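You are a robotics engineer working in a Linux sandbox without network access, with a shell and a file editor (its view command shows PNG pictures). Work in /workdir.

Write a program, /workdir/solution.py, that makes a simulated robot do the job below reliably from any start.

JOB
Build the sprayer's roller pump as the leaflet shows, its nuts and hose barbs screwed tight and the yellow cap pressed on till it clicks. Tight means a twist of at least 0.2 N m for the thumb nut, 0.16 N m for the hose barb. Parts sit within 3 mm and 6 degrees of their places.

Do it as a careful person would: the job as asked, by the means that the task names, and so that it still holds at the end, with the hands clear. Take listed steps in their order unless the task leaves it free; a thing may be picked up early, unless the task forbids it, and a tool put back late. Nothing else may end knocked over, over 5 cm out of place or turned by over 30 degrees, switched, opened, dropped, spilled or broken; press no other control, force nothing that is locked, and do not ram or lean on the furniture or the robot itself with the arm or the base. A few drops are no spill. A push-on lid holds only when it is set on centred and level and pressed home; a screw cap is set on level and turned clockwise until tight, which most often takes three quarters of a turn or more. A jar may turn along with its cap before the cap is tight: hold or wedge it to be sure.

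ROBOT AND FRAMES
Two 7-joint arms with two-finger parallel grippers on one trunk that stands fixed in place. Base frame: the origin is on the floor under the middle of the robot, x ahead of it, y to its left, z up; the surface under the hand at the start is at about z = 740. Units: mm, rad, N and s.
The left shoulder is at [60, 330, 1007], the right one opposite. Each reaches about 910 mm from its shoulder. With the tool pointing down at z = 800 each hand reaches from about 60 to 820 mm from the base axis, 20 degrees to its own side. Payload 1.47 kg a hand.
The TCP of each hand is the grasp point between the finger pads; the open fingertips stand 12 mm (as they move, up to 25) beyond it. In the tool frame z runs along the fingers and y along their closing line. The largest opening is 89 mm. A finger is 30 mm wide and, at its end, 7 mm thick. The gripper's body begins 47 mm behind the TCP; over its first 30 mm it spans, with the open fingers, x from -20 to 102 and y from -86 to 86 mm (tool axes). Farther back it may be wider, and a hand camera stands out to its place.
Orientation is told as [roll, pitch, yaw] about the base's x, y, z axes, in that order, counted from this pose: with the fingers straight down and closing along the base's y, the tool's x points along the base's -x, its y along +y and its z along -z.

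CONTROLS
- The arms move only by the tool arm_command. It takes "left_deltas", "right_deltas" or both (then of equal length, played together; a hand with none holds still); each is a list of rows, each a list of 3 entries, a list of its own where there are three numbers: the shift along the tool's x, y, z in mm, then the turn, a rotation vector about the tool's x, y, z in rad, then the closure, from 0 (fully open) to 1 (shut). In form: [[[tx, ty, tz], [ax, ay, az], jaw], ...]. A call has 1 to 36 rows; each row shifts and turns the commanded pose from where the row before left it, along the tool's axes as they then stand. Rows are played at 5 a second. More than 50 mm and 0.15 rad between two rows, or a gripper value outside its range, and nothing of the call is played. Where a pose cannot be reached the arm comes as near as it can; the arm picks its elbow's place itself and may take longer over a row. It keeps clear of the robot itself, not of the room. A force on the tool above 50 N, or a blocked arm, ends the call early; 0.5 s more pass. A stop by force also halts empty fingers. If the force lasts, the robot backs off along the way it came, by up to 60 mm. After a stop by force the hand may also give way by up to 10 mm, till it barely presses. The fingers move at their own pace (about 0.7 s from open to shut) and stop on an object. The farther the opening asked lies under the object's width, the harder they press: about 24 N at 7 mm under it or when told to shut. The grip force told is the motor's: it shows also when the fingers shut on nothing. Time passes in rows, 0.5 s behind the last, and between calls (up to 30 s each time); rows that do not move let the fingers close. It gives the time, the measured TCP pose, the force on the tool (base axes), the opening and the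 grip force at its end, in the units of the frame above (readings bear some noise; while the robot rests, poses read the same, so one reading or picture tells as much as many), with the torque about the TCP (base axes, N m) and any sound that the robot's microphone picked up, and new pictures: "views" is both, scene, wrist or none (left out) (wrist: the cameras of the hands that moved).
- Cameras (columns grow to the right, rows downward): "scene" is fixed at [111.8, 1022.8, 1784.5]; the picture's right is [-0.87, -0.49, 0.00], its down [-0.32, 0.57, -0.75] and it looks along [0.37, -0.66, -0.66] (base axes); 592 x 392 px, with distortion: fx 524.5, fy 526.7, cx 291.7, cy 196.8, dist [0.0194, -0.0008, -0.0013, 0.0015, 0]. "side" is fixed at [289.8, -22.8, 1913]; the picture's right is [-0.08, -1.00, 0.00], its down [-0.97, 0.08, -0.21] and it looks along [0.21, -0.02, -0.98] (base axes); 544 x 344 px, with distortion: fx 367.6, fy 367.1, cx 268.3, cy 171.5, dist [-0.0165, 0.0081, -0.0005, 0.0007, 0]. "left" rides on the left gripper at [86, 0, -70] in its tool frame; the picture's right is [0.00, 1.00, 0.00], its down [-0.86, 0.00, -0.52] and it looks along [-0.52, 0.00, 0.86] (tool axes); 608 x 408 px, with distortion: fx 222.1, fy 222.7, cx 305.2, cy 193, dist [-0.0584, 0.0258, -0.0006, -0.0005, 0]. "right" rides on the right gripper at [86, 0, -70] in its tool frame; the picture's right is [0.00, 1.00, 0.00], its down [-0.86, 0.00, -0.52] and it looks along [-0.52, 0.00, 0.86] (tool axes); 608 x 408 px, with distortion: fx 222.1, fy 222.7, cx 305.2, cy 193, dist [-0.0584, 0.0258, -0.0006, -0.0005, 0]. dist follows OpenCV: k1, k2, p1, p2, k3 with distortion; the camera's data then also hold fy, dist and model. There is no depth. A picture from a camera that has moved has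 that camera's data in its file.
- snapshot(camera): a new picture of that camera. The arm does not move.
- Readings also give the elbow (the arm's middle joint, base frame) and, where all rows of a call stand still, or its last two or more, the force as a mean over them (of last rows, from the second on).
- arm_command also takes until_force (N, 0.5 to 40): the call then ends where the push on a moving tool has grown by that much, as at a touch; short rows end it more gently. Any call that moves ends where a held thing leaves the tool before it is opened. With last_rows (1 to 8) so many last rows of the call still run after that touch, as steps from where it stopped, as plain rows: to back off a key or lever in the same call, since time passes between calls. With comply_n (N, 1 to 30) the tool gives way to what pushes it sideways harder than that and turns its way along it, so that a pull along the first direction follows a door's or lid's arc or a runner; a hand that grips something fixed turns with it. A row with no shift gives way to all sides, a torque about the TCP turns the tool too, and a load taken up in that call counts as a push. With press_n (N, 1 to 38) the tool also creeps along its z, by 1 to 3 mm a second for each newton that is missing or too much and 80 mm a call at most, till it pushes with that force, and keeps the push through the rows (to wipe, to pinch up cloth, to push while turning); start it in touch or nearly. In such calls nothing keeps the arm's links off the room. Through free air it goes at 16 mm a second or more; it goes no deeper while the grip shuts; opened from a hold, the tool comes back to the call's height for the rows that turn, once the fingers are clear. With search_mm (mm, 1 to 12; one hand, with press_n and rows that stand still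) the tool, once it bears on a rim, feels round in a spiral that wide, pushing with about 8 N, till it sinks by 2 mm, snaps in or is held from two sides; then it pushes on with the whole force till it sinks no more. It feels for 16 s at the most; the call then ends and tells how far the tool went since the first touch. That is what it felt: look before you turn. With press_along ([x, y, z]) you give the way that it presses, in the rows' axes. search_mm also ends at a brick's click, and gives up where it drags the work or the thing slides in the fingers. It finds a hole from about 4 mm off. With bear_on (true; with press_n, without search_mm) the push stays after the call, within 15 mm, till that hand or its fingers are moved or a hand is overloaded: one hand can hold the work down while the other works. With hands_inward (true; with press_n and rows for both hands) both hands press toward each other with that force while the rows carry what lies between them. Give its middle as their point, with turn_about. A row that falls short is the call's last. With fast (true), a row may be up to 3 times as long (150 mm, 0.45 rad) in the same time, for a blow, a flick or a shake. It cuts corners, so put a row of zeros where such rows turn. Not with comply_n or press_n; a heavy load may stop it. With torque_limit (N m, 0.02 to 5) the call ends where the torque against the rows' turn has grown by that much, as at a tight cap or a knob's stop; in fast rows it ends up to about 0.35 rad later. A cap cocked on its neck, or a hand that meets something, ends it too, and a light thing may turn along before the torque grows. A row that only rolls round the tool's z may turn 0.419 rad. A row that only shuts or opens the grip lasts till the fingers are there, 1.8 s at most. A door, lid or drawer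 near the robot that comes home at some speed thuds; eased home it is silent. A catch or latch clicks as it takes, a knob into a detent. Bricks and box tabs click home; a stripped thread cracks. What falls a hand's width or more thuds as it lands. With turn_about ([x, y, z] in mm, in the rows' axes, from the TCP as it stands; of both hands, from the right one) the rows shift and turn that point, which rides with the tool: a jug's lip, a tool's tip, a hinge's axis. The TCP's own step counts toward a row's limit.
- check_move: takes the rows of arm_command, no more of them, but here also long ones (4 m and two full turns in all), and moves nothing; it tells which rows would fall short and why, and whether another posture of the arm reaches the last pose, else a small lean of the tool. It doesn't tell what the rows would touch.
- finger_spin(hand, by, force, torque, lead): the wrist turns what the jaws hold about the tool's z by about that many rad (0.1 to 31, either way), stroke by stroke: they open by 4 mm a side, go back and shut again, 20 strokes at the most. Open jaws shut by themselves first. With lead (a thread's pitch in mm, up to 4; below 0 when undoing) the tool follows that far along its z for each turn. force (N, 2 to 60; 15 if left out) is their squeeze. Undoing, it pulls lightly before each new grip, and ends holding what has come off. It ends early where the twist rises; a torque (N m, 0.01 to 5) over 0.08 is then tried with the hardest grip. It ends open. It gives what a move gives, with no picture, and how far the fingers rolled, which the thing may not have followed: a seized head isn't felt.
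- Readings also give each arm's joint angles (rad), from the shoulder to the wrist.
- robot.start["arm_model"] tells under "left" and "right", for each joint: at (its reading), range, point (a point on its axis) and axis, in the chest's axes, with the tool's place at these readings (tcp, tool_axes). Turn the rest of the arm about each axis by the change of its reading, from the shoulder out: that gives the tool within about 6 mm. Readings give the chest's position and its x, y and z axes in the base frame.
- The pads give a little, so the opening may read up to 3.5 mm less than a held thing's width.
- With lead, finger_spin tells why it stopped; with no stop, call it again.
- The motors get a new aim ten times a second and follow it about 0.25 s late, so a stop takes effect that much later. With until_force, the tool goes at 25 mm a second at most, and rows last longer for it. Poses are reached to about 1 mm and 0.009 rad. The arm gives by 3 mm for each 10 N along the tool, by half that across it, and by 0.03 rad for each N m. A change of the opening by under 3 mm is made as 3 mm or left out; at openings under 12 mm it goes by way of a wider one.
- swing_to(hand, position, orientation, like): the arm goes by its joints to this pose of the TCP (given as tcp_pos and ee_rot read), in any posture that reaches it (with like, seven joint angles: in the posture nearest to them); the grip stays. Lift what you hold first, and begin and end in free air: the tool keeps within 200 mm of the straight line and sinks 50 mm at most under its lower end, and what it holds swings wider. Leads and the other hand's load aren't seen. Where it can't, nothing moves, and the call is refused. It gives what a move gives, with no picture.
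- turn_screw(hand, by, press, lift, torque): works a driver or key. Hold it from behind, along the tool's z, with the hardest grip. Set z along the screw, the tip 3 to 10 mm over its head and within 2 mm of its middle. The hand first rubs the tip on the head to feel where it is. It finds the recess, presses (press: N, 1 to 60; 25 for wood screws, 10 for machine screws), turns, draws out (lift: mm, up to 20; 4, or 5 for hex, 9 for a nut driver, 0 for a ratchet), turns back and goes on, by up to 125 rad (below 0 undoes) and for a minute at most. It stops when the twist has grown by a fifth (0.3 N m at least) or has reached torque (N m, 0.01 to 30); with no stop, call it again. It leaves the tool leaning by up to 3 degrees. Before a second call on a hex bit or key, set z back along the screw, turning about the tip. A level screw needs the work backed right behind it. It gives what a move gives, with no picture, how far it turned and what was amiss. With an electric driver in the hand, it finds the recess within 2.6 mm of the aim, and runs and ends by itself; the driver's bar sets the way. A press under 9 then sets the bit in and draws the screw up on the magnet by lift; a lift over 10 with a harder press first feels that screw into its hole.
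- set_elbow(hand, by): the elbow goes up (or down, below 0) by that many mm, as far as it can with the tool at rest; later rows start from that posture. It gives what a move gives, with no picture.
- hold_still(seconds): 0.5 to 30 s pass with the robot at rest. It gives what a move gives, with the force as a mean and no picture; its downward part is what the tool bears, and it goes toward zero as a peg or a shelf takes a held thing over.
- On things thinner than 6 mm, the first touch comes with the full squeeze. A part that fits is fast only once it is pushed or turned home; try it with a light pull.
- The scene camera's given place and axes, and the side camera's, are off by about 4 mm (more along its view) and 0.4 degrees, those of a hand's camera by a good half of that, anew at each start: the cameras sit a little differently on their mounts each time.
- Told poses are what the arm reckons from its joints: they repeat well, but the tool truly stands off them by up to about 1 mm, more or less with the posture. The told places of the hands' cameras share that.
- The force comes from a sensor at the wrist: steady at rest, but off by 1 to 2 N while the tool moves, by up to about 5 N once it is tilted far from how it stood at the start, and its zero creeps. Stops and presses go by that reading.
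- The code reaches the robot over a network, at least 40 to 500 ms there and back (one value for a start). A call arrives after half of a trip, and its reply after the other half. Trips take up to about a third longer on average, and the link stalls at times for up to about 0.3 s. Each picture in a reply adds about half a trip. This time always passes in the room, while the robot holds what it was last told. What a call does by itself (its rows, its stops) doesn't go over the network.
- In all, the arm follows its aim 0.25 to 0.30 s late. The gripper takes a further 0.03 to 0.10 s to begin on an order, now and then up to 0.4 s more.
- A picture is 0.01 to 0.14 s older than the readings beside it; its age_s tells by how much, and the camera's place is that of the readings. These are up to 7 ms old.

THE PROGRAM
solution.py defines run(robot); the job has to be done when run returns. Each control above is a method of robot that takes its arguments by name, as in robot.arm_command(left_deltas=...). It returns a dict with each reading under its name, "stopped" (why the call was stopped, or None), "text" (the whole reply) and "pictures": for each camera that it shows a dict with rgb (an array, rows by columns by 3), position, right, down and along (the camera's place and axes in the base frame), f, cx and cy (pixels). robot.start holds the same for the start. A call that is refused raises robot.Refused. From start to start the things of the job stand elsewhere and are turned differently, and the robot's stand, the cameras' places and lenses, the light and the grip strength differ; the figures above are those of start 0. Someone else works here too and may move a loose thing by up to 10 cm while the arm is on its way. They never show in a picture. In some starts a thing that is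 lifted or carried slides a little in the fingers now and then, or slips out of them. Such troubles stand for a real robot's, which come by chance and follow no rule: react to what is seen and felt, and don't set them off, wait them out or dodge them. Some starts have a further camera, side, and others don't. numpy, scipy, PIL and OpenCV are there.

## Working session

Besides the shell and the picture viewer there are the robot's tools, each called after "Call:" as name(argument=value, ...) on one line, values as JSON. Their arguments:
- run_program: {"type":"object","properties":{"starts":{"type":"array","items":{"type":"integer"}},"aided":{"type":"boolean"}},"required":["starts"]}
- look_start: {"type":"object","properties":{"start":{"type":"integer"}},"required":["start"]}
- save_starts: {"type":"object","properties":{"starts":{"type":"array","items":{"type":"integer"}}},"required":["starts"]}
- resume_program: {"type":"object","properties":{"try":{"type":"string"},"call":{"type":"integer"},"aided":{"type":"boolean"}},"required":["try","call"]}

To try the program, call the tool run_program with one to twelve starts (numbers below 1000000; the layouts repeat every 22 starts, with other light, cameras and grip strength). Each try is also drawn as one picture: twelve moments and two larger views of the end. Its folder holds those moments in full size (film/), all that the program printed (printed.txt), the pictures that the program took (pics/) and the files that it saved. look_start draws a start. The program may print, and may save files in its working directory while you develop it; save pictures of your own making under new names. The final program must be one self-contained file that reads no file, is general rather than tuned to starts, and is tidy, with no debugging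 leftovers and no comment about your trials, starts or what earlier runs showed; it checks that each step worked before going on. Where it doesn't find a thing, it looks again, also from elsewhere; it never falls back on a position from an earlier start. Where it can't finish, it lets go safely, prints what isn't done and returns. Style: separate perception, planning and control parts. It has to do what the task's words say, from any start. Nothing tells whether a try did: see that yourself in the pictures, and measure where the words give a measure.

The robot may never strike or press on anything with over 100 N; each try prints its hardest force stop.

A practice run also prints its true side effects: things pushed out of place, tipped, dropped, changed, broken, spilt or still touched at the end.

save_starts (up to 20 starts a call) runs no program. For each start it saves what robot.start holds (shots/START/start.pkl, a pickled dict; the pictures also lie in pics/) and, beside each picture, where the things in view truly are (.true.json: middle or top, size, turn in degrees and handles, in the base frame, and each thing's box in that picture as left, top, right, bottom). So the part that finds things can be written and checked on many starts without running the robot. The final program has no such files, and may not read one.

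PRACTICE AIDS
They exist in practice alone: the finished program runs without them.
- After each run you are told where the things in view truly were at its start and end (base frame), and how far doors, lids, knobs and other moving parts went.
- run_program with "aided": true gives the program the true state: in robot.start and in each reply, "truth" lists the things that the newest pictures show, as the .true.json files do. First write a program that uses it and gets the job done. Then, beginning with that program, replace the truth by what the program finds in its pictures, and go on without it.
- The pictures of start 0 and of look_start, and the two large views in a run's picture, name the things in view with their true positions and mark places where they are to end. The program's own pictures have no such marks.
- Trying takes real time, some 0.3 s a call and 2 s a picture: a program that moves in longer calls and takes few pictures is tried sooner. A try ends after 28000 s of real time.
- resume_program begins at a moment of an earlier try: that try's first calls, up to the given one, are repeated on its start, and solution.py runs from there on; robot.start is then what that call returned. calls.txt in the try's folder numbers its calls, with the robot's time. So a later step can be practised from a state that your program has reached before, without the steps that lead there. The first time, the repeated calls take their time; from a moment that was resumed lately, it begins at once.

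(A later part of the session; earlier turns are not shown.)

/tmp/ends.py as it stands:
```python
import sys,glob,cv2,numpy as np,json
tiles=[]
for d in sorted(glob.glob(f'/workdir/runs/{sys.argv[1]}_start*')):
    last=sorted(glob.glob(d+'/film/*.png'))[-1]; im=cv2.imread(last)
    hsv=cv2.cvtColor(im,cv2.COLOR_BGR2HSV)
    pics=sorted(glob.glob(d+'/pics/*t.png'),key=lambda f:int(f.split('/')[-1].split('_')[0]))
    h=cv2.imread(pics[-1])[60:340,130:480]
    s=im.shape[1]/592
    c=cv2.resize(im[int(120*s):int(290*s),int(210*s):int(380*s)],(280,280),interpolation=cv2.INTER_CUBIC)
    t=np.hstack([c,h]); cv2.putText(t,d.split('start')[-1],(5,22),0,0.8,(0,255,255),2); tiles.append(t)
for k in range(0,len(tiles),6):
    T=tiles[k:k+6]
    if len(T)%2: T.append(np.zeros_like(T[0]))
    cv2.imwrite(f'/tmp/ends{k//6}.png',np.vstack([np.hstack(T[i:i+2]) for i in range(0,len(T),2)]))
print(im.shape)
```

```bash
cd /workdir; cat src/30_plan.py
```

```text
# ======================================================================================================================
# Planning
# ======================================================================================================================

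FACINGS = np.arange(24) * np.pi / 12
HALF_FINGER = 15.3


@dataclass(frozen=True)
class Grip:
    """The stretch of a part that the fingers take: its width, its ends, and how far along it the tips go."""
    width: float
    low: float
    high: float
    depth: float
    on_shoulder: bool = False


GRIPS = {ROTOR: Grip(15, 61.6, 111, 31, True), ROLLER: Grip(19, 0, 44, 14), PLATE: Grip(47.2, 8, 24, 14, True),
         NUT: Grip(25.4, 11, 23, 11), SEAL: Grip(34.6, 0, 8, 6.5), BEARING: Grip(35, 0, 11, 8),
         BARB: Grip(18.8, 24.6, 52, 24, True), CAP: Grip(24.4, 0, 21.5, 13.5)}


@dataclass(frozen=True)
class Thread:
    """How far a part advances in one turn, and the twist (N m) that makes it tight."""
    lead: float
    tight: float


THREADS = {NUT: Thread(1.25, 0.2), BARB: Thread(2.0, 0.16)}


@dataclass(frozen=True)
class Seat:
    """A part's place in the pump, with heights over the pump's base.

    The part's base is at height when seated, at entry when it begins to go in, and at release when the fingers have
    brought it in as far as a push can. rim is the height of what surrounds a part that sinks in.
    """
    kind: Kind
    index: int
    height: float
    entry: float
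    release: float
    rim: float = 0.0

    @property
    def top(self):
        """Where fingertips come to rest on the seated part or its rim."""
        return max(self.height + self.kind.height, self.rim)

    @property
    def press_opening(self):
        """The opening with which the fingers press on the part: astride the shaft where that comes through it."""
        return 19 if self.kind in (PLATE, SEAL, BEARING) else 0

    def pose(self, world, height=None):
        """The pose of the seated part, or of the part over its seat with its base at some height."""
        pump = world.pump.pose
        if self.kind is ROLLER:
            rotor = world.rotor.pose
            slot = heading(azimuth(rotor[:3, 0]) + 2 * np.pi * self.index / SLOTS)
            widest = BORE_RADIUS - GRIPS[ROLLER].width / 2 + slot @ pump[:3, :2] @ BORE_CENTRE
            place = rotor[:3, 3] + slot * min((SLOT_RADIUS - 0.5 + widest) / 2, SLOT_RADIUS + 0.4)
        else:
            place = apply(pump, {NUT: STUDS, BARB: PORTS}.get(self.kind, np.zeros((1, 3)))[self.index])
        return frame([*place[:2], pump[2, 3] + (height or self.height)], turn(Z * azimuth(pump[:3, 0])))


POCKET, POCKET_RIM = FACE + POCKET_FLOOR, FACE + BOSS_TOP

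# The leaflet's steps, in its order.
SEATS = [Seat(kind, index, *heights) for kind, *heights in (
    (ROTOR, FLOOR - STUB, FACE - STUB, FLOOR - STUB),
    (ROLLER, FLOOR, FACE, FLOOR + GRIPS[ROLLER].depth + 2.5, FACE),
    (PLATE, FACE, SHAFT_TOP, FACE),
    (NUT, FACE + PLATE_THICKNESS, STUD_TOP, STUD_TOP - 7),
    (SEAL, POCKET, SHAFT_TOP, POCKET_RIM, POCKET_RIM),
    (BEARING, POCKET + SEAL.height, SHAFT_TOP, POCKET_RIM - 2, POCKET_RIM),
    (BARB, PORT_TOP - THREAD_LENGTH, PORT_TOP, PORT_TOP - 5.5),
    (CAP, SHAFT_TOP - 16, SHAFT_TOP, SHAFT_TOP - 15)) for index in range(kind.count)]


@dataclass
class Grasp:
    """A way to take a part: the tool's pose, the part's width once held, its span as it lies, the opening for it."""
    tool: np.ndarray
    width: float
    span: float
    opening: float = 0.0
    cost: float = 0.0

    @property
    def neat(self):
        return self.span == self.width

    @property
    def way_up(self):
        """The way back from the grasp for each mm of height: straight up, or along the pads where these lie askew."""
        closing = self.tool[:3, 1] * self.neat
        return (Z - closing * closing[2]) / (1 - closing[2] ** 2)


@dataclass
class Plan:
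    """One hand takes a part and lets go of it with the tool at release: in a seat, or else on the table."""
    hand: str
    thing: Thing
    grasp: Grasp
    release: np.ndarray
    cost: float
    seat: Seat = None

    @property
    def goal(self):
        """The part's pose when it is let go."""
        return self.release @ inverse(self.grasp.tool) @ self.thing.pose


def tool_pose(position, facing, lean=0.0):
    """The tool pointing down with its camera toward facing; a lean above 0 raises the camera."""
    return frame(position, turn(Z * (facing + np.pi)) @ turn(Y * lean) @ TOOL_DOWN)


def upright(tool, position):
    """The tool at a position, turned the shortest way to point straight down."""
    return frame(position, turn_onto(tool[:3, 2], -Z) @ tool[:3, :3])


def nearest_to(points, thing, within):
    near = points[norm(points - thing.middle) < thing.kind.shape.reach + within]
    return float(thing.distance(near).min()) if len(near) else within


def room(tool, opening, obstacles, load=None, balls=None, enough=25.0):
    """How much nearer the gripper, its load and the arm could safely come to the table or an obstacle."""
    fingers, rest = (apply(tool, points) for points in gripper_skin(round(opening)))
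    groups = [(fingers, 1.0), (rest, 5.0)]
    groups += [] if load is None else [(apply(tool, load), 1.0)]
    groups += [] if balls is None else [(balls, 60.0)]
    least = min([enough, rest[:, 2].min() - TABLE - 6] + ([] if balls is None else [balls[:, 2].min() - TABLE - 70]))
    for obstacle in obstacles:
        if norm(obstacle.middle - tool[:3, 3]) < obstacle.kind.shape.reach + 420:
            least = min(least, *(nearest_to(points, obstacle, enough + gap) - gap for points, gap in groups))
    return least


def room_from_above(tool, opening, obstacles, balls):
    """The room that there is on the way straight down to a pose."""
    least = room(tool, opening, obstacles, balls=balls)
    for rise in (15, 35):
        if least > 0:
            least = min(least, room(shifted(tool, rise * Z), opening, obstacles))
    return least


def crowding(least_room):
    return 6 / (least_room + 1.5)


def side_grasp(thing, facing, lean, aside=0.0):
    """The fingers close across the part's axis, which lies so far aside from their middle."""
    grip, tool = GRIPS[thing.kind], tool_pose((0, 0, 0), facing, lean)
    along, across = tool[:3, 2] @ thing.axis, norm(np.cross(tool[:3, 2], thing.axis))
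    place = grip.high - grip.depth if along < 0 else grip.low + grip.depth
    if grip.on_shoulder:
        back = HALF_FINGER * across if along < 0 else HALF_FINGER * (1 + along) / max(across, 0.1)
        place = max(grip.high - grip.depth, grip.low + 1 + back)
    lying = abs(thing.axis[2]) < 0.5
    if lying and along < 0:
        place = max(place, (grip.low + 1.5) * grip.on_shoulder + 1 + HALF_FINGER * across - 5 * along)
    elif lying and thing.kind.two_ended:
        place = min(place, grip.high + 5 - HALF_FINGER * across - 5 * along)
    tip = apply(thing.pose, place * Z) + 5 * lying * tool[:3, 2]
    short = max(0.0, thing.corners[:, 2].min() + 1.5 + HALF_FINGER * abs(np.sin(lean)) - tip[2])
    if lean and not lying:
        slide = np.clip(short / np.sin(lean), -10.0, 10.0)
        tip, short = tip + slide * tool[:3, 0], short - slide * np.sin(lean)
    tool[:3, 3] = tip + short * Z - fingertip(grip.width) * tool[:3, 2] + aside * tool[:3, 0]
    return Grasp(tool, grip.width, grip.width, cost=2 * abs(lean) + abs(aside) / 9) if place < grip.high + 4 else None


def neat_grasps(thing):
    """Grasps that hold a part in a known way."""
    tilt, toward = tilt_of(thing.pose), azimuth(thing.axis)
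    if np.sin(tilt) < 0.07:
        leans = np.radians((0, 12, 24, 33, 42) if tilt < 1 else (-34, -30, 0, 24, 42, 57))
        found = [side_grasp(thing, facing, lean) for facing in FACINGS for lean in leans]
    elif tilt < 0.7:
        found = [side_grasp(thing, toward + flip, sign * tilt + more)
                 for flip, sign in ((np.pi, 1), (0, -1)) for more in (0, 0.3, 0.6)]
    else:
        found = [side_grasp(thing, toward + flip, lean)
                 for flip in (0, np.pi) for lean in np.radians((-34, -30, -25, 0, 15, 30, 42))]
    return [grasp for grasp in found if grasp]


def rough_grasp(thing, tool, share):
    """The fingers close across a lying part or on its ends, and the part swivels into line between them.

    share, from -1 to 1, tells how far off its middle they take the part.
    """
    slant, half = abs(tool[:3, 1] @ thing.axis), thing.kind.height / 2
    width, aside, slack = (GRIPS[thing.kind].width, 0, 0) if slant < 0.7 else (thing.kind.height, 10 * share, 3.5)
    spot = apply(thing.pose, (half + share * (half + 4)) * Z) + aside * np.cross(thing.axis, Z)
    tool = frame(spot + (4 - fingertip(width)) * tool[:3, 2], tool[:3, :3])
    if abs(tool[2, 0]) > 0.4:
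        short = thing.corners[:, 2].min() + 0.5 - apply(tool, gripper_skin(round(width))[0])[:, 2].min()
        tool = tool @ frame(X * np.clip(max(short, 0) / tool[2, 0], -9, 9))
    skin = apply(inverse(tool) @ thing.pose, thing.kind.skin)
    between = skin[abs(skin[:, 0]) < HALF_FINGER + 2.5, 1]
    if 0.7 < slant < 0.95 or not len(between):
        return None
    tool = tool @ frame(Y * (between.min() + between.max()) / 2)
    span = np.ptp(between)
    low = min(apply(tool, gripper_skin(round(gap))[0])[:, 2].min() for gap in (width, span + 7))
    sunk = max(0.0, thing.corners[:, 2].min() + 1.2 - low)
    tool = shifted(tool, sunk * Z)
    core = apply(inverse(tool) @ thing.pose, np.outer(np.arange(thing.kind.height), Z))
    held = np.sum((abs(core[:, 0]) < HALF_FINGER) & (core[:, 2] < fingertip(width) + slack))
    cost = 2 + 2 * np.arccos(-tool[2, 2]) + 3 * min(slant, 1 - slant) + abs(core[:, 0].mean()) / 15 + 8 / (held + 1)
    return Grasp(tool, width, span, cost=cost + abs(aside) / 10) if sunk < 3 and held > 6 else None


def awkward_grasps(thing):
    """More grasps, for a part that lies in a narrow place or far off. They only serve to move it."""
    if abs(thing.axis[2]) > 0.5:
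        tipping = frame(rotation=turn_onto(np.sign(thing.axis[2]) * Z, thing.axis))
        erect = Thing(thing.kind, inverse(tipping) @ thing.pose)
        slants = [(0, -9), (0, 9), (0.3, -9), (0.3, 9), (0.5, 0), (0.75, 0), (0.88, 0), (1, 0)]
        slants += [(1.13, 0), (1.3, 0)] if abs(thing.axis[2]) < 0.99 else []
        found = [side_grasp(erect, facing, *slant) for facing in np.append(FACINGS, FACINGS + np.pi / 24)
                 for slant in slants]
        found = [replace(grasp, tool=tipping @ grasp.tool) for grasp in found if grasp]
    else:
        tools = [tool_pose((0, 0, 0), azimuth(thing.axis) + facing, lean) @ frame(rotation=turn(X * roll))
                 for facing in FACINGS for lean in (-0.3, 0, 0.3, 0.55, 0.8, 1) for roll in (-0.33, 0, 0.33)]
        found = [rough_grasp(thing, tool, share) for tool in tools for share in np.linspace(-1, 1, 5)]
    return [grasp for grasp in found if grasp]


def set_down(thing, grasp, righted):
    """The pose in which a part is let go, over the origin; None if the tool would lean too far for it.

    A righted part is turned from leaning or lying to standing, or from upside down to lying.
    """
    pointing, change = grasp.tool[:3, 2], np.eye(3)
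    if righted and (not grasp.neat or abs(grasp.tool[:3, 1] @ thing.axis) > 0.5):
        return None
    if righted and thing.axis[2] < -0.7:
        change = turn_onto(thing.axis, -unit(pointing * [1, 1, 0] + 1e-6 * X))
    elif righted:
        change = turn_onto(thing.axis, -Z if thing.kind.two_ended and pointing @ thing.axis > 0 else Z)
    pose = frame(rotation=change) @ shifted(thing.pose, -thing.middle)
    pose[2, 3] += TABLE - apply(pose, thing.kind.shape.corners)[:, 2].min()
    tool = pose @ inverse(thing.pose) @ grasp.tool
    fingers, rest = (apply(tool, points)[:, 2].min() - TABLE for points in gripper_skin(round(grasp.width)))
    drop = max(0.0, 1 - fingers, 5 - rest)
    may_topple = abs(pose[2, 2]) > 0.99 and thing.kind.height > 15
    fine = tool[2, 2] < -0.4 and tool[2, 0] > -0.58 and drop < (3 if may_topple else 11)
    return shifted(pose, drop * Z) if fine else None


class Planner:
    """Chooses hands, grasps, places and ways."""

    def __init__(self, world, arms):
        self.world, self.arms = world, arms
        self.shunned = []

    def shun(self, plan):
        """Makes other plans preferred to one that has failed."""
        self.shunned += [(plan.hand, plan.grasp.tool), (plan.hand, plan.release)]

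    def nearest_hand(self, point):
        return min(self.arms, key=lambda hand: norm(point - self.arms[hand].shoulder))

    def reachable(self, hand, tools, rise):
        """For tool poses: the postures, which of them serve with room above, and what they cost."""
        tools = np.array(tools)
        angles, fine = self.arms[hand].solve(np.concatenate([tools, frame(rise * Z) @ tools]))
        angles, fine = angles[:len(tools)], fine.reshape(2, -1).all(axis=0)
        strain = 2 * np.maximum(0, 1 - angles[:, 3]) + 2 * np.maximum(0, 0.3 - angles[:, 5])
        for tried in (tool for other, tool in self.shunned if other == hand):
            strain += 1.5 * ((norm(tools[:, :3, 3] - tried[:3, 3]) < 25) & (tools[:, :3, 0] @ tried[:3, 0] > 0.9))
        return angles, fine, strain + 0.15 * abs(angles[:, 6]) + 0.2 * abs(angles[:, 4])

    def free_grasps(self, hand, thing, grasps):
        """Those of the grasps that the hand can make, the best first."""
        if not grasps:
            return
        angles, fine, strain = self.reachable(hand, [grasp.tool for grasp in grasps], 40)
        costs = strain + [grasp.cost for grasp in grasps]
        obstacles, waiting = self.world.besides(thing), []
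        for k in sorted(np.flatnonzero(fine), key=lambda k: costs[k]):
            while waiting and waiting[0].cost < costs[k] + crowding(25):
                yield waiting.pop(0)
            grasp, balls = grasps[k], self.arms[hand].balls(angles[k])[0]
            for gap, extra in ((7, 0), (3.5, 0.8)):
                opening = min(grasp.span + 2 * gap, 88)
                least = room_from_above(grasp.tool, opening, obstacles, balls)
                if least > 0:
                    waiting.append(replace(grasp, opening=opening, cost=costs[k] + extra + crowding(least)))
                if least > 4:
                    break
            waiting.sort(key=lambda free: free.cost)
        yield from waiting

    def best_release(self, hand, thing, grasp, goals, costs, gap, rise, gone=()):
        """The best of the tool poses that bring the part to one of the goals: cost and index, or None."""
        tools = np.array(goals) @ inverse(thing.pose) @ grasp.tool
        angles, fine, strain = self.reachable(hand, tools, rise)
        costs = strain + costs + 0.1 * abs(angles[:, 6] - self.arms[hand].solve(grasp.tool)[0][0, 6])
        obstacles, best = self.world.besides(thing, *gone), None
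        for k in sorted(np.flatnonzero(fine), key=lambda k: costs[k])[:60]:
            if best and best[0] < costs[k] + crowding(8):
                break
            balls = self.arms[hand].balls(angles[k])[0]
            least = room_from_above(shifted(tools[k], 3 * Z), grasp.width + 2 * gap, obstacles, balls)
            if least > 0 and (not best or costs[k] + crowding(least) < best[0]):
                best = costs[k] + crowding(least), k, tools[k]
        return best

    def seat_release(self, hand, thing, grasp, seat):
        period = thing.kind.period if thing.kind is not BARB else 0
        spins = np.arange(0, 2 * np.pi - 0.01, period) if period else FACINGS
        goals = [turned(seat.pose(self.world, seat.release), Z * spin) for spin in spins]
        rise = seat.entry - seat.release + 10
        return self.best_release(hand, thing, grasp, goals, 0, 3.5, rise, self.world.perched(seat.kind))

    def serves(self, hand, seat):
        """Whether the hand could put a part into the seat."""
        thing = Thing(seat.kind, seat.pose(self.world))
        facing = azimuth(thing.middle - self.arms[hand].shoulder)
        return self.seat_release(hand, thing, side_grasp(thing, facing, 0), seat) is not None

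    def into_seat(self, hand, thing, seats):
        """A plan that takes the part along its axis and puts it straight into one of the seats."""
        grasps = [grasp for grasp in neat_grasps(thing) if grasp.tool[:3, 2] @ thing.axis < -0.995]
        for grasp in itertools.islice(self.free_grasps(hand, thing, grasps), 5):
            for seat in seats:
                best = self.seat_release(hand, thing, grasp, seat)
                if best:
                    return Plan(hand, thing, grasp, best[2], grasp.cost + best[0], seat)
        return None

    def free_spots(self, thing, hands):
        """Places on the table, clear of everything else, that one of the hands reaches with ease; the nearest first."""
        spots = np.array([(x, y, TABLE) for x in range(320, 720, 35) for y in range(-520, 700, 35)])
        spots = spots[self.world.bench.holds(spots, 70)]
        away = np.array([norm((spots - self.arms[hand].shoulder)[:, :2]) for hand in hands])
        spots = spots[((away > 360) & (away < 640)).any(axis=0)]
        gaps = np.min([other.distance(spots + 10 * Z) for other in self.world.besides(thing)], axis=0)
        gaps -= thing.kind.shape.reach
        detours = norm(spots - thing.middle) + 0.5 * norm(spots - self.world.pump.middle)
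        costs = detours / 300 + 30 / (gaps.clip(1) + 5)
        order = [k for k in np.argsort(costs) if gaps[k] > 20]
        return spots[order], costs[order]

    def table_releases(self, hand, thing, grasp, takers, righted):
        """Plans that set a grasped part down within the takers' reach; if it will not stand there, each turned anew."""
        spots, costs = self.free_spots(thing, takers)
        near = np.flatnonzero(norm((spots - self.arms[hand].shoulder)[:, :2]) < 680)[:30:3]
        pose = set_down(thing, grasp, righted)
        if pose is None or not len(near):
            return
        goals = [frame(spots[k] * [1, 1, 0], turn(Z * yaw)) @ pose for k in near for yaw in FACINGS]
        extra = np.repeat(costs[near], len(FACINGS))
        for _ in range(1 if abs(pose[2, 2]) > 0.99 else 12):
            best = self.best_release(hand, thing, grasp, goals, extra, 6, 60)
            if not best:
                break
            yield Plan(hand, thing, grasp, best[2], grasp.cost + best[0] + 3)
            extra[best[1] % len(FACINGS)::len(FACINGS)] += 5

    def onto_table(self, hand, thing, grasps, takers, righted):
        """Plans that take a part with one of the grasps and set it down within the takers' reach."""
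        grasps = [grasp for grasp in grasps if set_down(thing, grasp, righted) is not None]
        for grasp in itertools.islice(self.free_grasps(hand, thing, grasps), 6):
            yield from self.table_releases(hand, thing, grasp, takers, righted)

    def put_away(self, hand, thing, grasp):
        """A plan that sets a held part down anywhere, or None."""
        plans = (self.table_releases(hand, thing, grasp, [hand], righted) for righted in (True, False))
        return next(itertools.chain.from_iterable(plans), None)

    def plan(self, things, seats, last_hand):
        """The next move that brings one of the parts nearer to one of the seats, or None."""
        hands = sorted(self.arms, key=lambda hand: hand != last_hand)
        served = {hand: list(itertools.islice((seat for seat in seats if self.serves(hand, seat)), 2))
                  for hand in hands}
        takers = [hand for hand in hands if served[hand]]
        for hand in hands:
            nearest = sorted(things, key=lambda thing: norm(thing.middle - self.arms[hand].shoulder))
            plans = (self.into_seat(hand, thing, served[hand]) for thing in nearest if served[hand])
            if plan := next((plan for plan in plans if plan), None):
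                return plan
        for grasps_of, thing in itertools.product((neat_grasps, awkward_grasps), things if takers else []):
            if plan := self.bring_nearer(thing, grasps_of(thing), hands, takers):
                return plan
        for thing in things if takers else []:
            if plan := self.clear_around(thing, hands):
                return plan
        return None

    def clear_around(self, thing, hands):
        """A plan that takes the nearest loose neighbour away from a part."""
        gaps = {other: other.distance(thing.middle) for other in self.world.loose if other is not thing}
        for other in sorted((other for other in gaps if gaps[other] < 90), key=gaps.get):
            if plan := self.bring_nearer(other, neat_grasps(other) + awkward_grasps(other), hands, hands):
                return plan
        return None

    def bring_nearer(self, thing, grasps, hands, takers):
        """A plan that stands the part within the takers' reach, or else leaves it where it can be righted."""
        for righted in (True, False):
            fetchers = takers if righted and thing.axis[2] > -0.7 else hands
            plans = [next((plan for plan in self.onto_table(hand, thing, grasps, fetchers, righted)
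                           if self.leads_on(plan, takers)), None) for hand in hands]
            if any(plans):
                return min(filter(None, plans), key=lambda plan: plan.cost)
        return None

    def leads_on(self, plan, takers):
        """Whether the plan leaves the part standing, or where it can be righted."""
        thing, pose = plan.thing, plan.thing.pose
        thing.rest_at(plan.goal)
        further = (plan for hand in self.arms
                   for plan in itertools.islice(self.onto_table(hand, thing, neat_grasps(thing), takers, True), 2))
        possible = thing.axis[2] > 0.99 or any(self.leads_on(plan, takers) for plan in further)
        thing.pose = pose
        return possible

    def roller_push(self, roller):
        """The hand and tool pose that set an edge of the shut fingertips across the outer half of a roller's top."""
        outward = unit((roller.middle - self.world.rotor.middle) * [1, 1, 0])
        edge = apply(roller.pose, ROLLER.height * Z) + 4.5 * outward
        tools = [turned(tool_pose(edge - 7 * outward + fingertip(0) * Z, azimuth(outward) + side * np.pi / 2),
                        0.1 * np.cross(Z, outward), edge) for side in (-1, 1)]
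        return self.easiest(tools)

    def rake(self, thing):
        """The hand and tool pose over a part that lies among the studs, and the drag that takes it out between two."""
        pump = self.world.pump.pose
        bearing = azimuth(thing.middle - pump[:3, 3])
        gate = frame(pump[:3, 3], turn(Z * (bearing - wrap(bearing - azimuth(pump[:3, 0]), np.pi / 2))))
        out, aside, _ = apply(inverse(gate), thing.middle)
        over = apply(gate, [max(out, 36), np.clip(aside, -10, 10), SHAFT_TOP + fingertip(0)])
        tools = [tool_pose(over, azimuth(gate[:3, 1]) + flip) for flip in (0, np.pi)]
        return *self.easiest(tools), gate[:3, :3] @ [max(61 - out, 5), -aside, 0]

    def easiest(self, tools):
        """The hand and the one of the tool poses that need the least strain."""
        choices = []
        for hand in self.arms:
            _, fine, strain = self.reachable(hand, tools, 60)
            choices += [(cost, hand, tool) for cost, tool in zip(strain + 10 * ~fine, tools)]
        return min(choices, key=lambda choice: choice[0])[1:]

    def lookout(self, hand, thing, preferred=None):
        """A tool pose from which the hand's camera has the clearest view of a thing; the preferred one if it serves."""
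        arm, others = self.arms[hand], self.world.besides(thing)
        points = apply(thing.pose, thing.kind.spots[0][1])
        bearing = azimuth(thing.middle - arm.shoulder)
        choices = [] if preferred is None else [preferred]
        choices += [tool_pose(thing.middle + height * Z, bearing + facing, lean)
                    for height in (110, 160) for facing in sorted(wrap(FACINGS[::2]), key=abs) for lean in (0, 0.6)]
        best = -np.inf, None
        for tool in map(arm.within_reach, choices):
            eye = apply(tool, CAMERA_IN_TOOL)
            hidden = np.any([other.hides(points, eye) for other in others], axis=0).mean()
            in_sight = unit(thing.middle - eye) @ tool[:3, :3] @ CAMERA_SIGHT > 0.88
            merit = in_sight - hidden + min(0.0, room(tool, 50, [thing, *others]))
            if merit > 0.8:
                return tool
            best = max(best, (merit, tool), key=lambda pair: pair[0])
        return best[1]

    def way(self, hand, start, angles, goal, opening, load):
        """Poses to pass through, straight up from the start first and straight down to the goal last."""
        arm, obstacles = self.arms[hand], self.world.things
        skin = np.vstack([gripper_skin(round(opening))[0]] + ([] if load is None else [load]))
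        best = -np.inf, None
        for pull, floor in itertools.product((0, 130), TABLE + np.array([65, 90, 120, 155, 200])):
            ends = [arm.within_reach(shifted(pose, max(0, floor - apply(pose, skin)[:, 2].min()) * Z))
                    for pose in (start, goal)]
            postures = list(arm.solve(ends)[0])
            if ends[0][2, 3] < start[2, 3] + 1:
                ends[0], postures[0] = start, angles
            if pull:
                middle = arm.forward(np.mean(postures, axis=0)[None])[0][0]
                ends.insert(1, shifted(middle, pull * unit((arm.shoulder - middle[:3, 3]) * [1, 1, 0])))
                posture, fine = arm.solve(ends[1])
                if not fine[0]:
                    continue
                postures.insert(1, posture[0])
            path = np.vstack([np.linspace(a, b, 4 + int(12 * abs(b - a)[:4].max() + 3 * abs(b - a)[4:].max()))
                              for a, b in zip(postures, postures[1:])])
            tools = arm.forward(path)[0]
            rooms = [min(room(tool, opening, obstacles, load, balls), apply(tool, skin)[:, 2].min() - TABLE - 10)
                     for tool, balls in zip(tools, arm.balls(path))]
            merit = min(rooms) - min(22, rooms[0] - 2, rooms[-1] - 2) if min(rooms) > 8 else min(rooms) - 22
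            if merit >= 0:
                return ends
            best = max(best, (merit, ends), key=lambda pair: pair[0])
        return best[1]
```

```bash
cd /workdir; cat src/50_job.py
```

```text
# ======================================================================================================================
# The job
# ======================================================================================================================

SURVEY = ((-220, 100), (-220, 380), (-50, 380), (110, 350), (110, 90), (-50, 130))
SURVEY_TURNS = (0.0, 0.7, -0.7)
PUSH = 8.0
MOVES_PER_PART = 16


def find_pump(rig):
    """Finds the pump body in the first pictures, or else from other places high over the bench."""
    views = [arm.view(rig.robot.start) for arm in rig.arms.values()]
    lookouts = itertools.product((0.0, 0.8, -0.8), rig.arms.values())
    while not (found := [thing for score, thing in detect([PUMP], views, []) if score > DOUBTFUL]):
        facing, arm = next(lookouts, (None, None))
        if not arm:
            raise Setback('the pump body is not to be found')
        arm.swing(tool_pose([450, SIDES[arm.hand] * 250, 1080], facing, 0.5))
        views.append(arm.look())
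    return found[0]


class Builder:
    """Builds the pump seat by seat, and looks and plans anew after each move."""

    def __init__(self, rig, pump):
        self.rig, self.world = rig, World(pump)
        self.planner = Planner(self.world, {hand: arm.kinematics for hand, arm in rig.arms.items()})
        self.hands = Hands(rig, self.world, self.planner)
        self.open_seats = list(SEATS)
        self.surveys, self.map_stale, self.rollers_settled = 0, True, False

    def look_from(self, poses):
        views = []
        for pose in poses:
            self.hands.travel(pose)
            if self.hands.arm.opening < WIDEST:
                self.hands.arm.open_to(WIDEST)
            views.append(self.hands.arm.look())
        return views

    def look_at_pump(self):
        """Close views of the pump from four sides."""
        base = self.world.pump.pose[:3, 3]
        bearing = azimuth(base - self.hands.arm.kinematics.shoulder)
        return self.look_from(tool_pose(base + 160 * Z, bearing + (quarter + 2.5) * np.pi / 2) for quarter in range(4))

    def look_round(self, arm):
        """Views of the arm's half of the bench, from other sides each time, and of the pump.

        The first views of the pump also tell how the camera sits on its mount.
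        """
        pump, side = self.world.pump, SIDES[arm.hand]
        facing = side * SURVEY_TURNS[self.surveys % len(SURVEY_TURNS)]
        wide = self.look_from(tool_pose(pump.pose[:3, 3] + [x, side * y, 220], facing, 0.4) for x, y in SURVEY)
        close = self.look_at_pump()
        if not self.surveys:
            self.world.calibrate(close)
            for view in wide:
                view.remount()
        return wide + close

    def survey(self):
        """Maps the bench anew, and seeks further if a part for the next seats is lacking."""
        order = sorted(self.rig.arms, key=lambda hand: hand != self.hands.arm.hand, reverse=not self.surveys)
        views = [view for hand in order for view in self.look_round(self.hands.use(hand))]
        self.world.map_bench(views)
        self.surveys, self.map_stale = self.surveys + 1, False
        if self.world.lacking(self.open_seats[0].kind):
            self.seek(self.open_seats[0].kind, views)

    def seek(self, kind, views):
        """Looks for a lacking part: on top of the pump, in its seats, leaning on things, and closely at what may be one."""
        world = self.world
        seats = [seat for seat in self.open_seats if seat.kind is kind]
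        places = [seat.pose(world, height) for seat in seats for height in (seat.release, seat.entry)]
        while world.lacking(kind) and world.add_perched(kind, places, views):
            pass
        for seat in [] if world.perched(kind) else seats:
            if world.lacking(kind) and seat.rim and self.shows_in_seat(seat, views) > 0.75:
                self.adopt(seat)
        world.add_found([kind], views, world.loose, thorough=True)
        for thing in [thing for thing in world.doubtful if thing.kind is kind][:3]:
            if world.lacking(kind):
                views.append(self.look_closely(thing))
                world.add_found([kind], views, world.loose)

    def adopt(self, seat):
        """Presses a part home that has fallen into its seat."""
        above = seat.pose(self.world, SHAFT_TOP + 50)[:3, 3]
        arm = self.hands.use(self.planner.nearest_hand(above))
        self.hands.travel(tool_pose(above, azimuth(above - arm.kinematics.shoulder)))
        arm.open_to(seat.press_opening)
        self.press_home(seat, seat.pose(self.world))

    def look_closely(self, thing):
        arm = self.hands.use(self.planner.nearest_hand(thing.middle))
        self.hands.travel(self.planner.lookout(arm.hand, thing))
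        return arm.look()

    def shows_in_seat(self, seat, views):
        """From 0 if the views show the seat empty to 1 if they show the part sunk into it."""
        thing = Thing(seat.kind, seat.pose(self.world))
        close = best_views(apply(thing.pose, (seat.kind.height + 2) * Z), views, [self.world.rotor], 3) or views
        return self.world.end_face_share(thing, close)

    def mark_seated(self, seat, pose):
        self.world.seated.append(Thing(seat.kind, pose))
        self.open_seats.remove(seat)

    def advance(self):
        """Makes one move toward filling the next seats."""
        world, kind = self.world, self.open_seats[0].kind
        things = world.perched(kind) or [thing for thing in world.loose if thing.kind is kind]
        if kind is PLATE and not self.rollers_settled:
            self.settle_rollers()
            return
        if not things or self.map_stale:
            self.survey()
            return
        plan = self.planner.plan(things, [seat for seat in self.open_seats if seat.kind is kind], self.hands.arm.hand)
        if not plan and world.perched(kind):
            self.rake_out(things[0])
            return
        if not plan:
            raise Setback(f'there is no way to fetch the {kind.name}')
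        spin = azimuth(plan.goal[:3, 0]) - azimuth(world.pump.pose[:3, 0])
        try:
            if not self.hands.pick(plan):
                return
            if plan.seat:
                self.insert(plan.seat, spin)
            else:
                self.hands.set_down(plan.release)
        except Setback:
            self.planner.shun(plan)
            raise

    def rake_out(self, thing):
        """Drags a part that has fallen among the studs to the pump's edge, where the fingers have room for it."""
        hand, tool, drag = self.planner.rake(thing)
        arm = self.hands.use(hand)
        self.hands.travel(shifted(tool, 30 * Z))
        arm.open_to(0)
        arm.feel(shifted(tool, (FACE - SHAFT_TOP) * Z), 3)
        arm.rake(drag, 5)
        arm.rise(60)
        self.map_stale = True

    def insert(self, seat, spin):
        """Brings the held part into its seat, turned by spin against the pump, and makes it fast."""
        hands, world = self.hands, self.world
        arm, hold = hands.arm, hands.hold

        def tool_at(height):
            return hold.tool_for(turned(seat.pose(world, height), Z * spin))

        def short():
            return arm.tool[2, 3] - tool_at(seat.release)[2, 3]

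        hands.travel(tool_at(seat.entry + 45))
        for height in (8, 3):
            view = arm.look()
            hands.check_hold(view)
            if world.locate_pump([view], [hold.follow(arm.tool)]) < 0.25:
                raise Setback('the pump does not show where it should')
            arm.move(tool_at(seat.entry + height))
        arm.press(short(), PUSH)
        for coax in (arm.feel_round, arm.wiggle):
            if short() > 2.5:
                coax(PUSH)
                arm.press(short(), PUSH)
        hands.check_grip()
        if short() > 2.5:
            raise Setback(f'the {seat.kind.name} does not go in')
        if seat.kind in THREADS:
            self.screw_in(seat, tool_at(seat.height)[2, 3])
        hands.let_go(3.5)
        self.press_home(seat, turned(seat.pose(world), Z * spin))

    def screw_in(self, seat, bottom):
        """Turns the held part stroke by stroke until it is tight; the tool is at the bottom height by then."""
        arm, thread = self.hands.arm, THREADS[seat.kind]
        place = np.append(seat.pose(self.world)[:2, 3], arm.tool[2, 3])
        strokes = int((place[2] - bottom + 3) * 2 * np.pi / thread.lead / WRIST_END / 1.8) + 4
        for stroke in range(strokes):
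            room_before = arm.wrist_room(1)
            step = 0.41 if place[2] - bottom > 2 + thread.lead else 0.16
            stopped = arm.roll(room_before, step, thread.lead * (stroke > 0), torque_limit=0.1)['stopped']
            place[2] = max(bottom, place[2] - (room_before - arm.wrist_room(1)) * thread.lead / (2 * np.pi))
            zero = self.grip_anew(place, 1)
            if stopped and self.tighten(thread, zero):
                if place[2] - bottom < 3.5:
                    return
                break
        for _ in range(stroke + 2):
            self.grip_anew(place, -1)
            arm.roll(-arm.wrist_room(-1), lead=thread.lead)
            place[2] = arm.tool[2, 3]
        raise Setback(f'the {seat.kind.name} does not screw in as it should')

    def grip_anew(self, place, way):
        """Lets go, winds the wrist back for a stroke one way, and grips again. Returns the twist read when open."""
        arm, width = self.hands.arm, self.hands.hold.width
        arm.open_to(width + 7)
        arm.move(upright(arm.aim, place))
        arm.roll(-way * arm.wrist_room(-way))
        zero = arm.twist
        arm.grip(width)
        self.hands.check_grip()
        return zero

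    def tighten(self, thread, zero):
        """Turns on in small steps until the twist is well over what is asked. Returns whether it got tight."""
        arm, most = self.hands.arm, 0.0
        for _ in range(14):
            arm.roll(0.06)
            most = max(most, arm.twist - zero)
            if most > thread.tight + 0.05:
                break
        return most > thread.tight + 0.01

    def press_home(self, seat, pose):
        """Checks a part that was let go in its seat: by sight if it sinks in, and by pressing on its top."""
        arm, world = self.hands.arm, self.world
        arm.rise(world.pump.pose[2, 3] + seat.top + 30 - arm.tip_height)
        view = arm.look()
        if seat.rim and self.shows_in_seat(seat, [view]) < 0.35:
            raise Setback(f'the {seat.kind.name} does not show in its seat')
        arm.open_to(seat.press_opening)
        level = world.pump.pose[2, 3] + seat.top
        arm.move(upright(arm.aim, np.append(pose[:2, 3], level + fingertip(arm.width) + 10)))
        arm.press(12, PUSH)
        clicked = seat.kind is not CAP or (arm.tip_height > level - 3 and self.press_till_click())
        if arm.tip_height > level + 3:
            arm.wiggle(2 * PUSH)
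            arm.press(0, PUSH)
        excess = arm.tip_height - level
        arm.rise(30)
        if excess < -3:
            raise Setback(f'the {seat.kind.name} is not in its seat')
        if excess > 3 or not clicked:
            raise Setback(f'the {seat.kind.name} is not home')
        self.mark_seated(seat, pose)
        if seat.kind in (ROTOR, PLATE):
            world.locate_pump([view])

    def press_till_click(self):
        """Presses ever harder on what the fingers bear on, and eases off. Returns whether it clicked."""
        arm = self.hands.arm

        def clicked():
            return any(word in sound for sound in self.rig.sounds for word in ('snap', 'click'))

        for force in (18, 28, 38):
            if not clicked():
                arm.press(0, force)
        for _ in range(3):
            if not clicked():
                arm.head_for(shifted(arm.aim, -2.5 * Z), 2.5)
        arm.press(0, 2)
        return clicked()

    def settle_rollers(self):
        """Checks the rollers before the plate covers them, and walks those back that bounced outward in their slots."""
        world, hands = self.world, self.hands
        for _ in range(4):
            views = self.look_at_pump()
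            world.locate_rollers(views)
            for seat in [seat for seat in SEATS if seat.kind is ROLLER and self.shows_in_seat(seat, views) < 0.35]:
                place = seat.pose(world)[:3, 3]
                world.seated.remove(min(world.seated, key=lambda thing: norm(thing.pose[:3, 3] - place)))
                self.open_seats.insert(0, seat)
                raise Setback('a slot is empty')
            inward = {thing: (world.rotor.middle - thing.middle) * [1, 1, 0] for thing in world.seated}
            strays = [thing for thing in inward if norm(inward[thing]) > SLOT_RADIUS + 2.4]
            if not strays:
                break
            for roller in strays:
                hand, tool = self.planner.roller_push(roller)
                arm = hands.use(hand)
                hands.travel(shifted(tool, 65 * Z))
                arm.open_to(0)
                arm.move(shifted(tool, 4 * Z))
                arm.wring(3 * unit(inward[roller]), 10)
                arm.rise(65)
        self.rollers_settled = True

    def build(self):
        """Works on until every seat is filled, or until many moves in a row have filled none."""
        moves, left = 0, len(self.open_seats)
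        while self.open_seats and moves < MOVES_PER_PART:
            self.rig.sounds.clear()
            try:
                self.advance()
            except (Setback, *FAILED_FITS) as setback:
                print(f'Setback: {setback}.')
                self.recover()
            moves, left = (moves + 1 if left == len(self.open_seats) else 0), len(self.open_seats)

    def recover(self):
        self.map_stale = True
        for attempt in range(5):
            try:
                self.hands.withdraw(put_back=attempt > 2)
                return
            except Setback as setback:
                print(f'Setback: {setback}.')
        raise Setback('the hand cannot be got clear')


def run(robot):
    rig, open_seats = Rig(robot), SEATS
    try:
        builder = Builder(rig, find_pump(rig))
        open_seats = builder.open_seats
        try:
            builder.build()
        finally:
            builder.hands.stand_clear()
    except Setback as setback:
        print(f'Stopped: {setback}.')
    if open_seats:
        print('Not done:', ', '.join(f'{seat.kind.name} {seat.index + 1}' for seat in open_seats))
    else:
        print('The pump is built.')
```

```bash
cd /workdir; python /tmp/ends.py 056; python /tmp/p3.py 2>&1 | tail -30
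```

```text
(400, 640, 3)
1025 ['cap(574.8,210.8,740.3)', 'bearin(530.2,276.6,740.0)', 'hose b(552.3,-343.7,756.2 tilt 97)', 'hose b(434.0,37.5,757.1 tilt 98)', 'seal(681.5,76.7,748.2 tilt 24)']
1067 ['cap(571.9,200.9,752.1 tilt 89)', 'bearin(530.0,276.6,740.8)', 'hose b(434.3,38.4,757.1 tilt 99)', 'hose b(552.0,-342.8,756.7 tilt 98)', 'seal(681.2,77.0,747.6 tilt 27)']
1109 ['cap(575.3,221.3,752.0 tilt 89)', 'bearin(529.7,276.4,739.9)', 'hose b(552.2,-343.3,756.9 tilt 98)', 'hose b(434.5,37.4,757.5 tilt 98)', 'seal(681.6,77.1,747.2 tilt 26)']
1151 ['cap(574.1,210.5,740.5)', 'bearin(530.4,276.2,740.1)', 'hose b(434.0,37.2,757.3 tilt 98)', 'hose b(552.2,-344.0,755.8 tilt 96)', 'seal(681.8,77.7,745.9 tilt 27)']
[683.1   76.56 751.83] [ 0.4  -0.03  0.91] [600.36  49.27 788.99]
left neat_grasps 6 2 [ -4.94 -15.13] [(array([-0.12,  0.01, -0.99]), array([-0.08, -1.  ,  0.  ])), (array([ 0.18, -0.02, -0.98]), array([-0.08, -1.  ,  0.  ]))]
  free 0 setdown [0, 0]
left awkward_grasps 480 125 [-2.51 -3.26 -3.76 -4.43 -4.53 -4.68 -4.83 -4.94] [(array([-0.12,  0.11, -0.99]), array([ 0.23, -0.96, -0.14])), (array([-0.12,  0.07, -0.99]), array([ 0.11, -0.99, -0.09])), (array([-0.12, -0.  , -0.99]), array([-0.13, -0.99,  0.02]))]
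  free 0 setdown [0, 0]
right neat_grasps 6 1 [-15.13] [(array([ 0.18, -0.02, -0.98]), array([-0.08, -1.  ,  0.  ]))]
  free 0 setdown [0, 0]
right awkward_grasps 480 82 [ -7.35  -7.7   -7.78  -8.53  -8.82  -9.04 -10.41 -10.51] [(array([ 0.07,  0.16, -0.99]), array([ 0.23, -0.96, -0.14])), (array([ 0.03,  0.27, -0.96]), array([ 0.45, -0.86, -0.23])), (array([ 0.05,  0.22, -0.97]), array([ 0.34, -0.92, -0.19]))]
  free 0 setdown [0, 0]
----
3.5 False [-0.4   0.03 -0.91] [-0.8  -0.51  0.33] pump body fing 4.5 [680. 103. 752.] rest 20.1 [648.  13. 858.]
3.4 False [-0.4   0.03 -0.91] [-0.85 -0.39  0.36] pump body fing 4.4 [681.  99. 752.] rest 25.3 [642.  23. 861.]
3.3 False [-0.4   0.03 -0.91] [-0.65 -0.71  0.26] thumb nut fing 81.8 [685.  85. 804.] rest 8.3 [655.   6. 854.]
3.3 False [-0.4   0.03 -0.91] [-0.73 -0.61  0.3 ] thumb nut fing 81.1 [709.  54. 792.] rest 8.3 [656.   3. 854.]
2.5 False [-0.4   0.03 -0.91] [-0.89 -0.27  0.38] pump body fing 3.5 [682.  55. 750.] rest 27.5 [693.  65. 822.]
2.1 False [-0.4   0.03 -0.91] [-0.91  0.12  0.4 ] pump body fing 3.1 [681.  49. 750.] rest 21.6 [687.  39. 824.]
1.8 False [-0.4   0.03 -0.91] [-0.92 -0.01  0.4 ] pump body fing 2.8 [680.  49. 750.] rest 21.7 [654.  88. 858.]
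1.7 False [-0.4   0.03 -0.91] [-0.91 -0.14  0.4 ] pump body fing 2.7 [680.  48. 750.] rest 23.4 [653.  79. 858.]
1.6 False [-0.17  0.21 -0.96] [ 0.82  0.58 -0.02] leaflet fing 49.3 [732.  66. 753.] rest 6.6 [814. 122. 829.]
1.6 False [-0.4   0.03 -0.91] [ 0.56  0.8  -0.22] pump body fing 2.6 [659.  88. 761.] rest 17.1 [672.  94. 801.]
1.0 False [-0.4   0.03 -0.91] [-0.88  0.25  0.4 ] pump body fing 2.1 [670.  51. 755.] rest 18.4 [681.  34. 827.]
0.2 False [-0.4   0.03 -0.91] [-0.56 -0.8   0.22] thumb nut fing 28.6 [674.  91. 809.] rest 5.2 [659.  91. 838.]
-1.2 False [-0.19  0.24 -0.95] [0.74 0.67 0.02] thumb nut fing 27.3 [673.  91. 810.] rest 3.8 [657.  94. 836.]
-1.2 False [-0.42 -0.8  -0.43] [ 0.21 -0.55  0.81] leaflet fing 50.0 [735. 111. 758.] rest 3.8 [785. 123. 757.]
```

View /tmp/ends0.png

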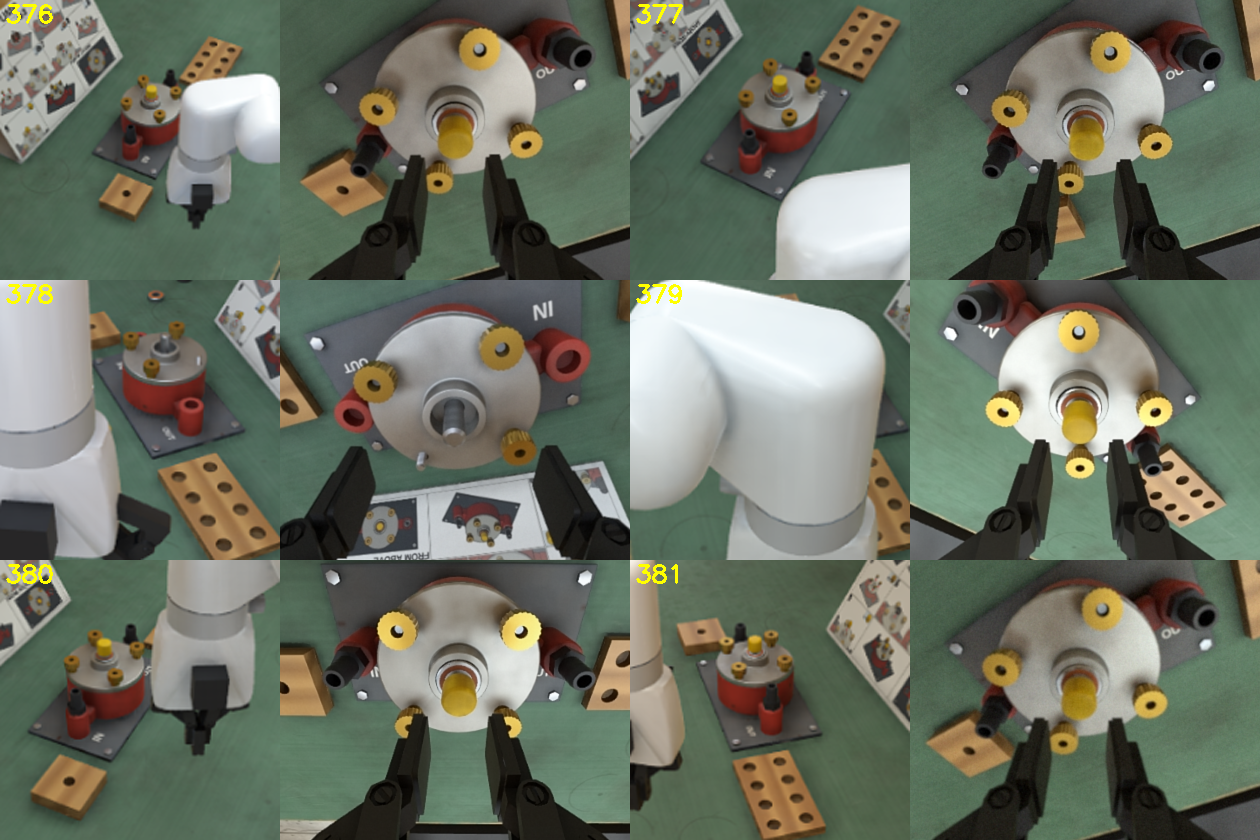

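View /tmp/ends1.png

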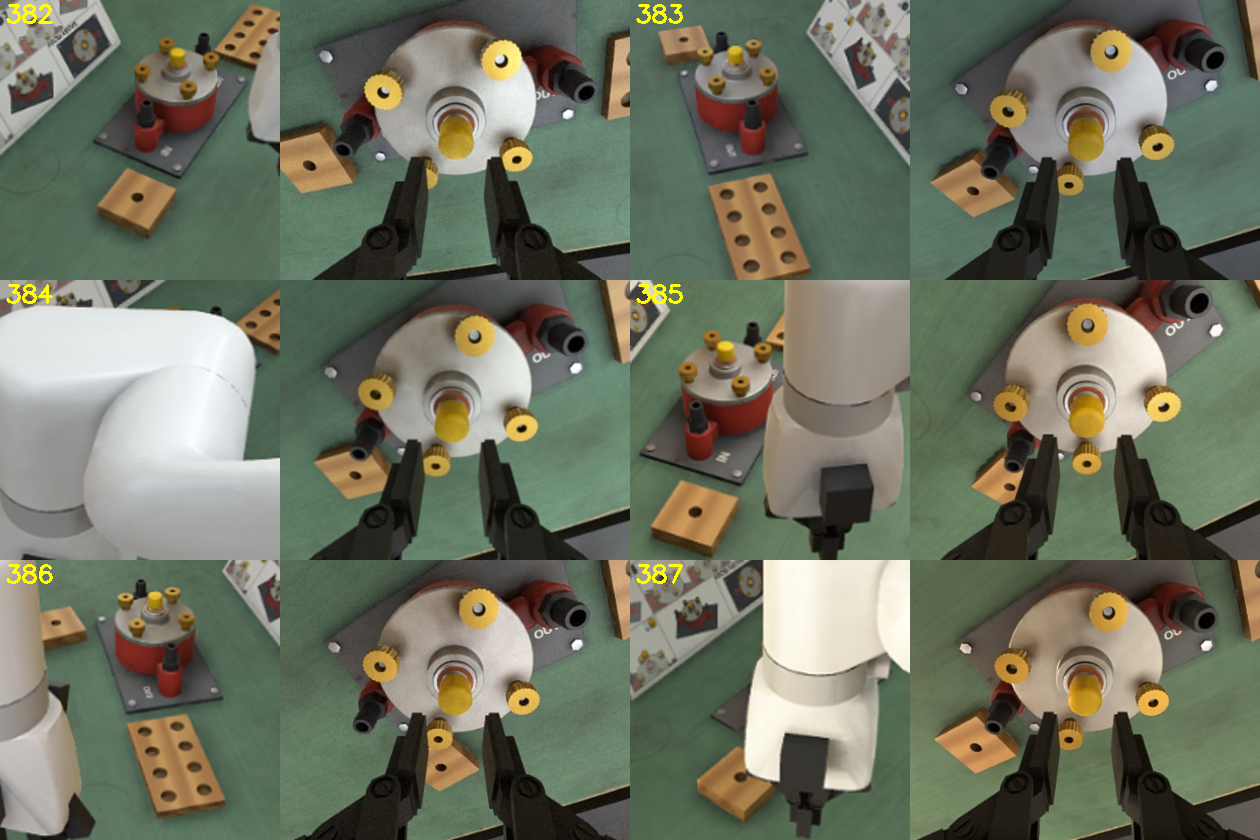

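```bash
cd /workdir; grep -n "LEAST_BEND" src/*.py; sed -n '/^class Kinematics/,/^def /p' src/10_geom.py | head -130
```

```text
src/12_parts.py:73:    LEAST_BEND = 0.6
src/12_parts.py:120:        at_ease = (angles[:, 3] > self.LEAST_BEND) & (angles[:, 5] > -0.4)
```

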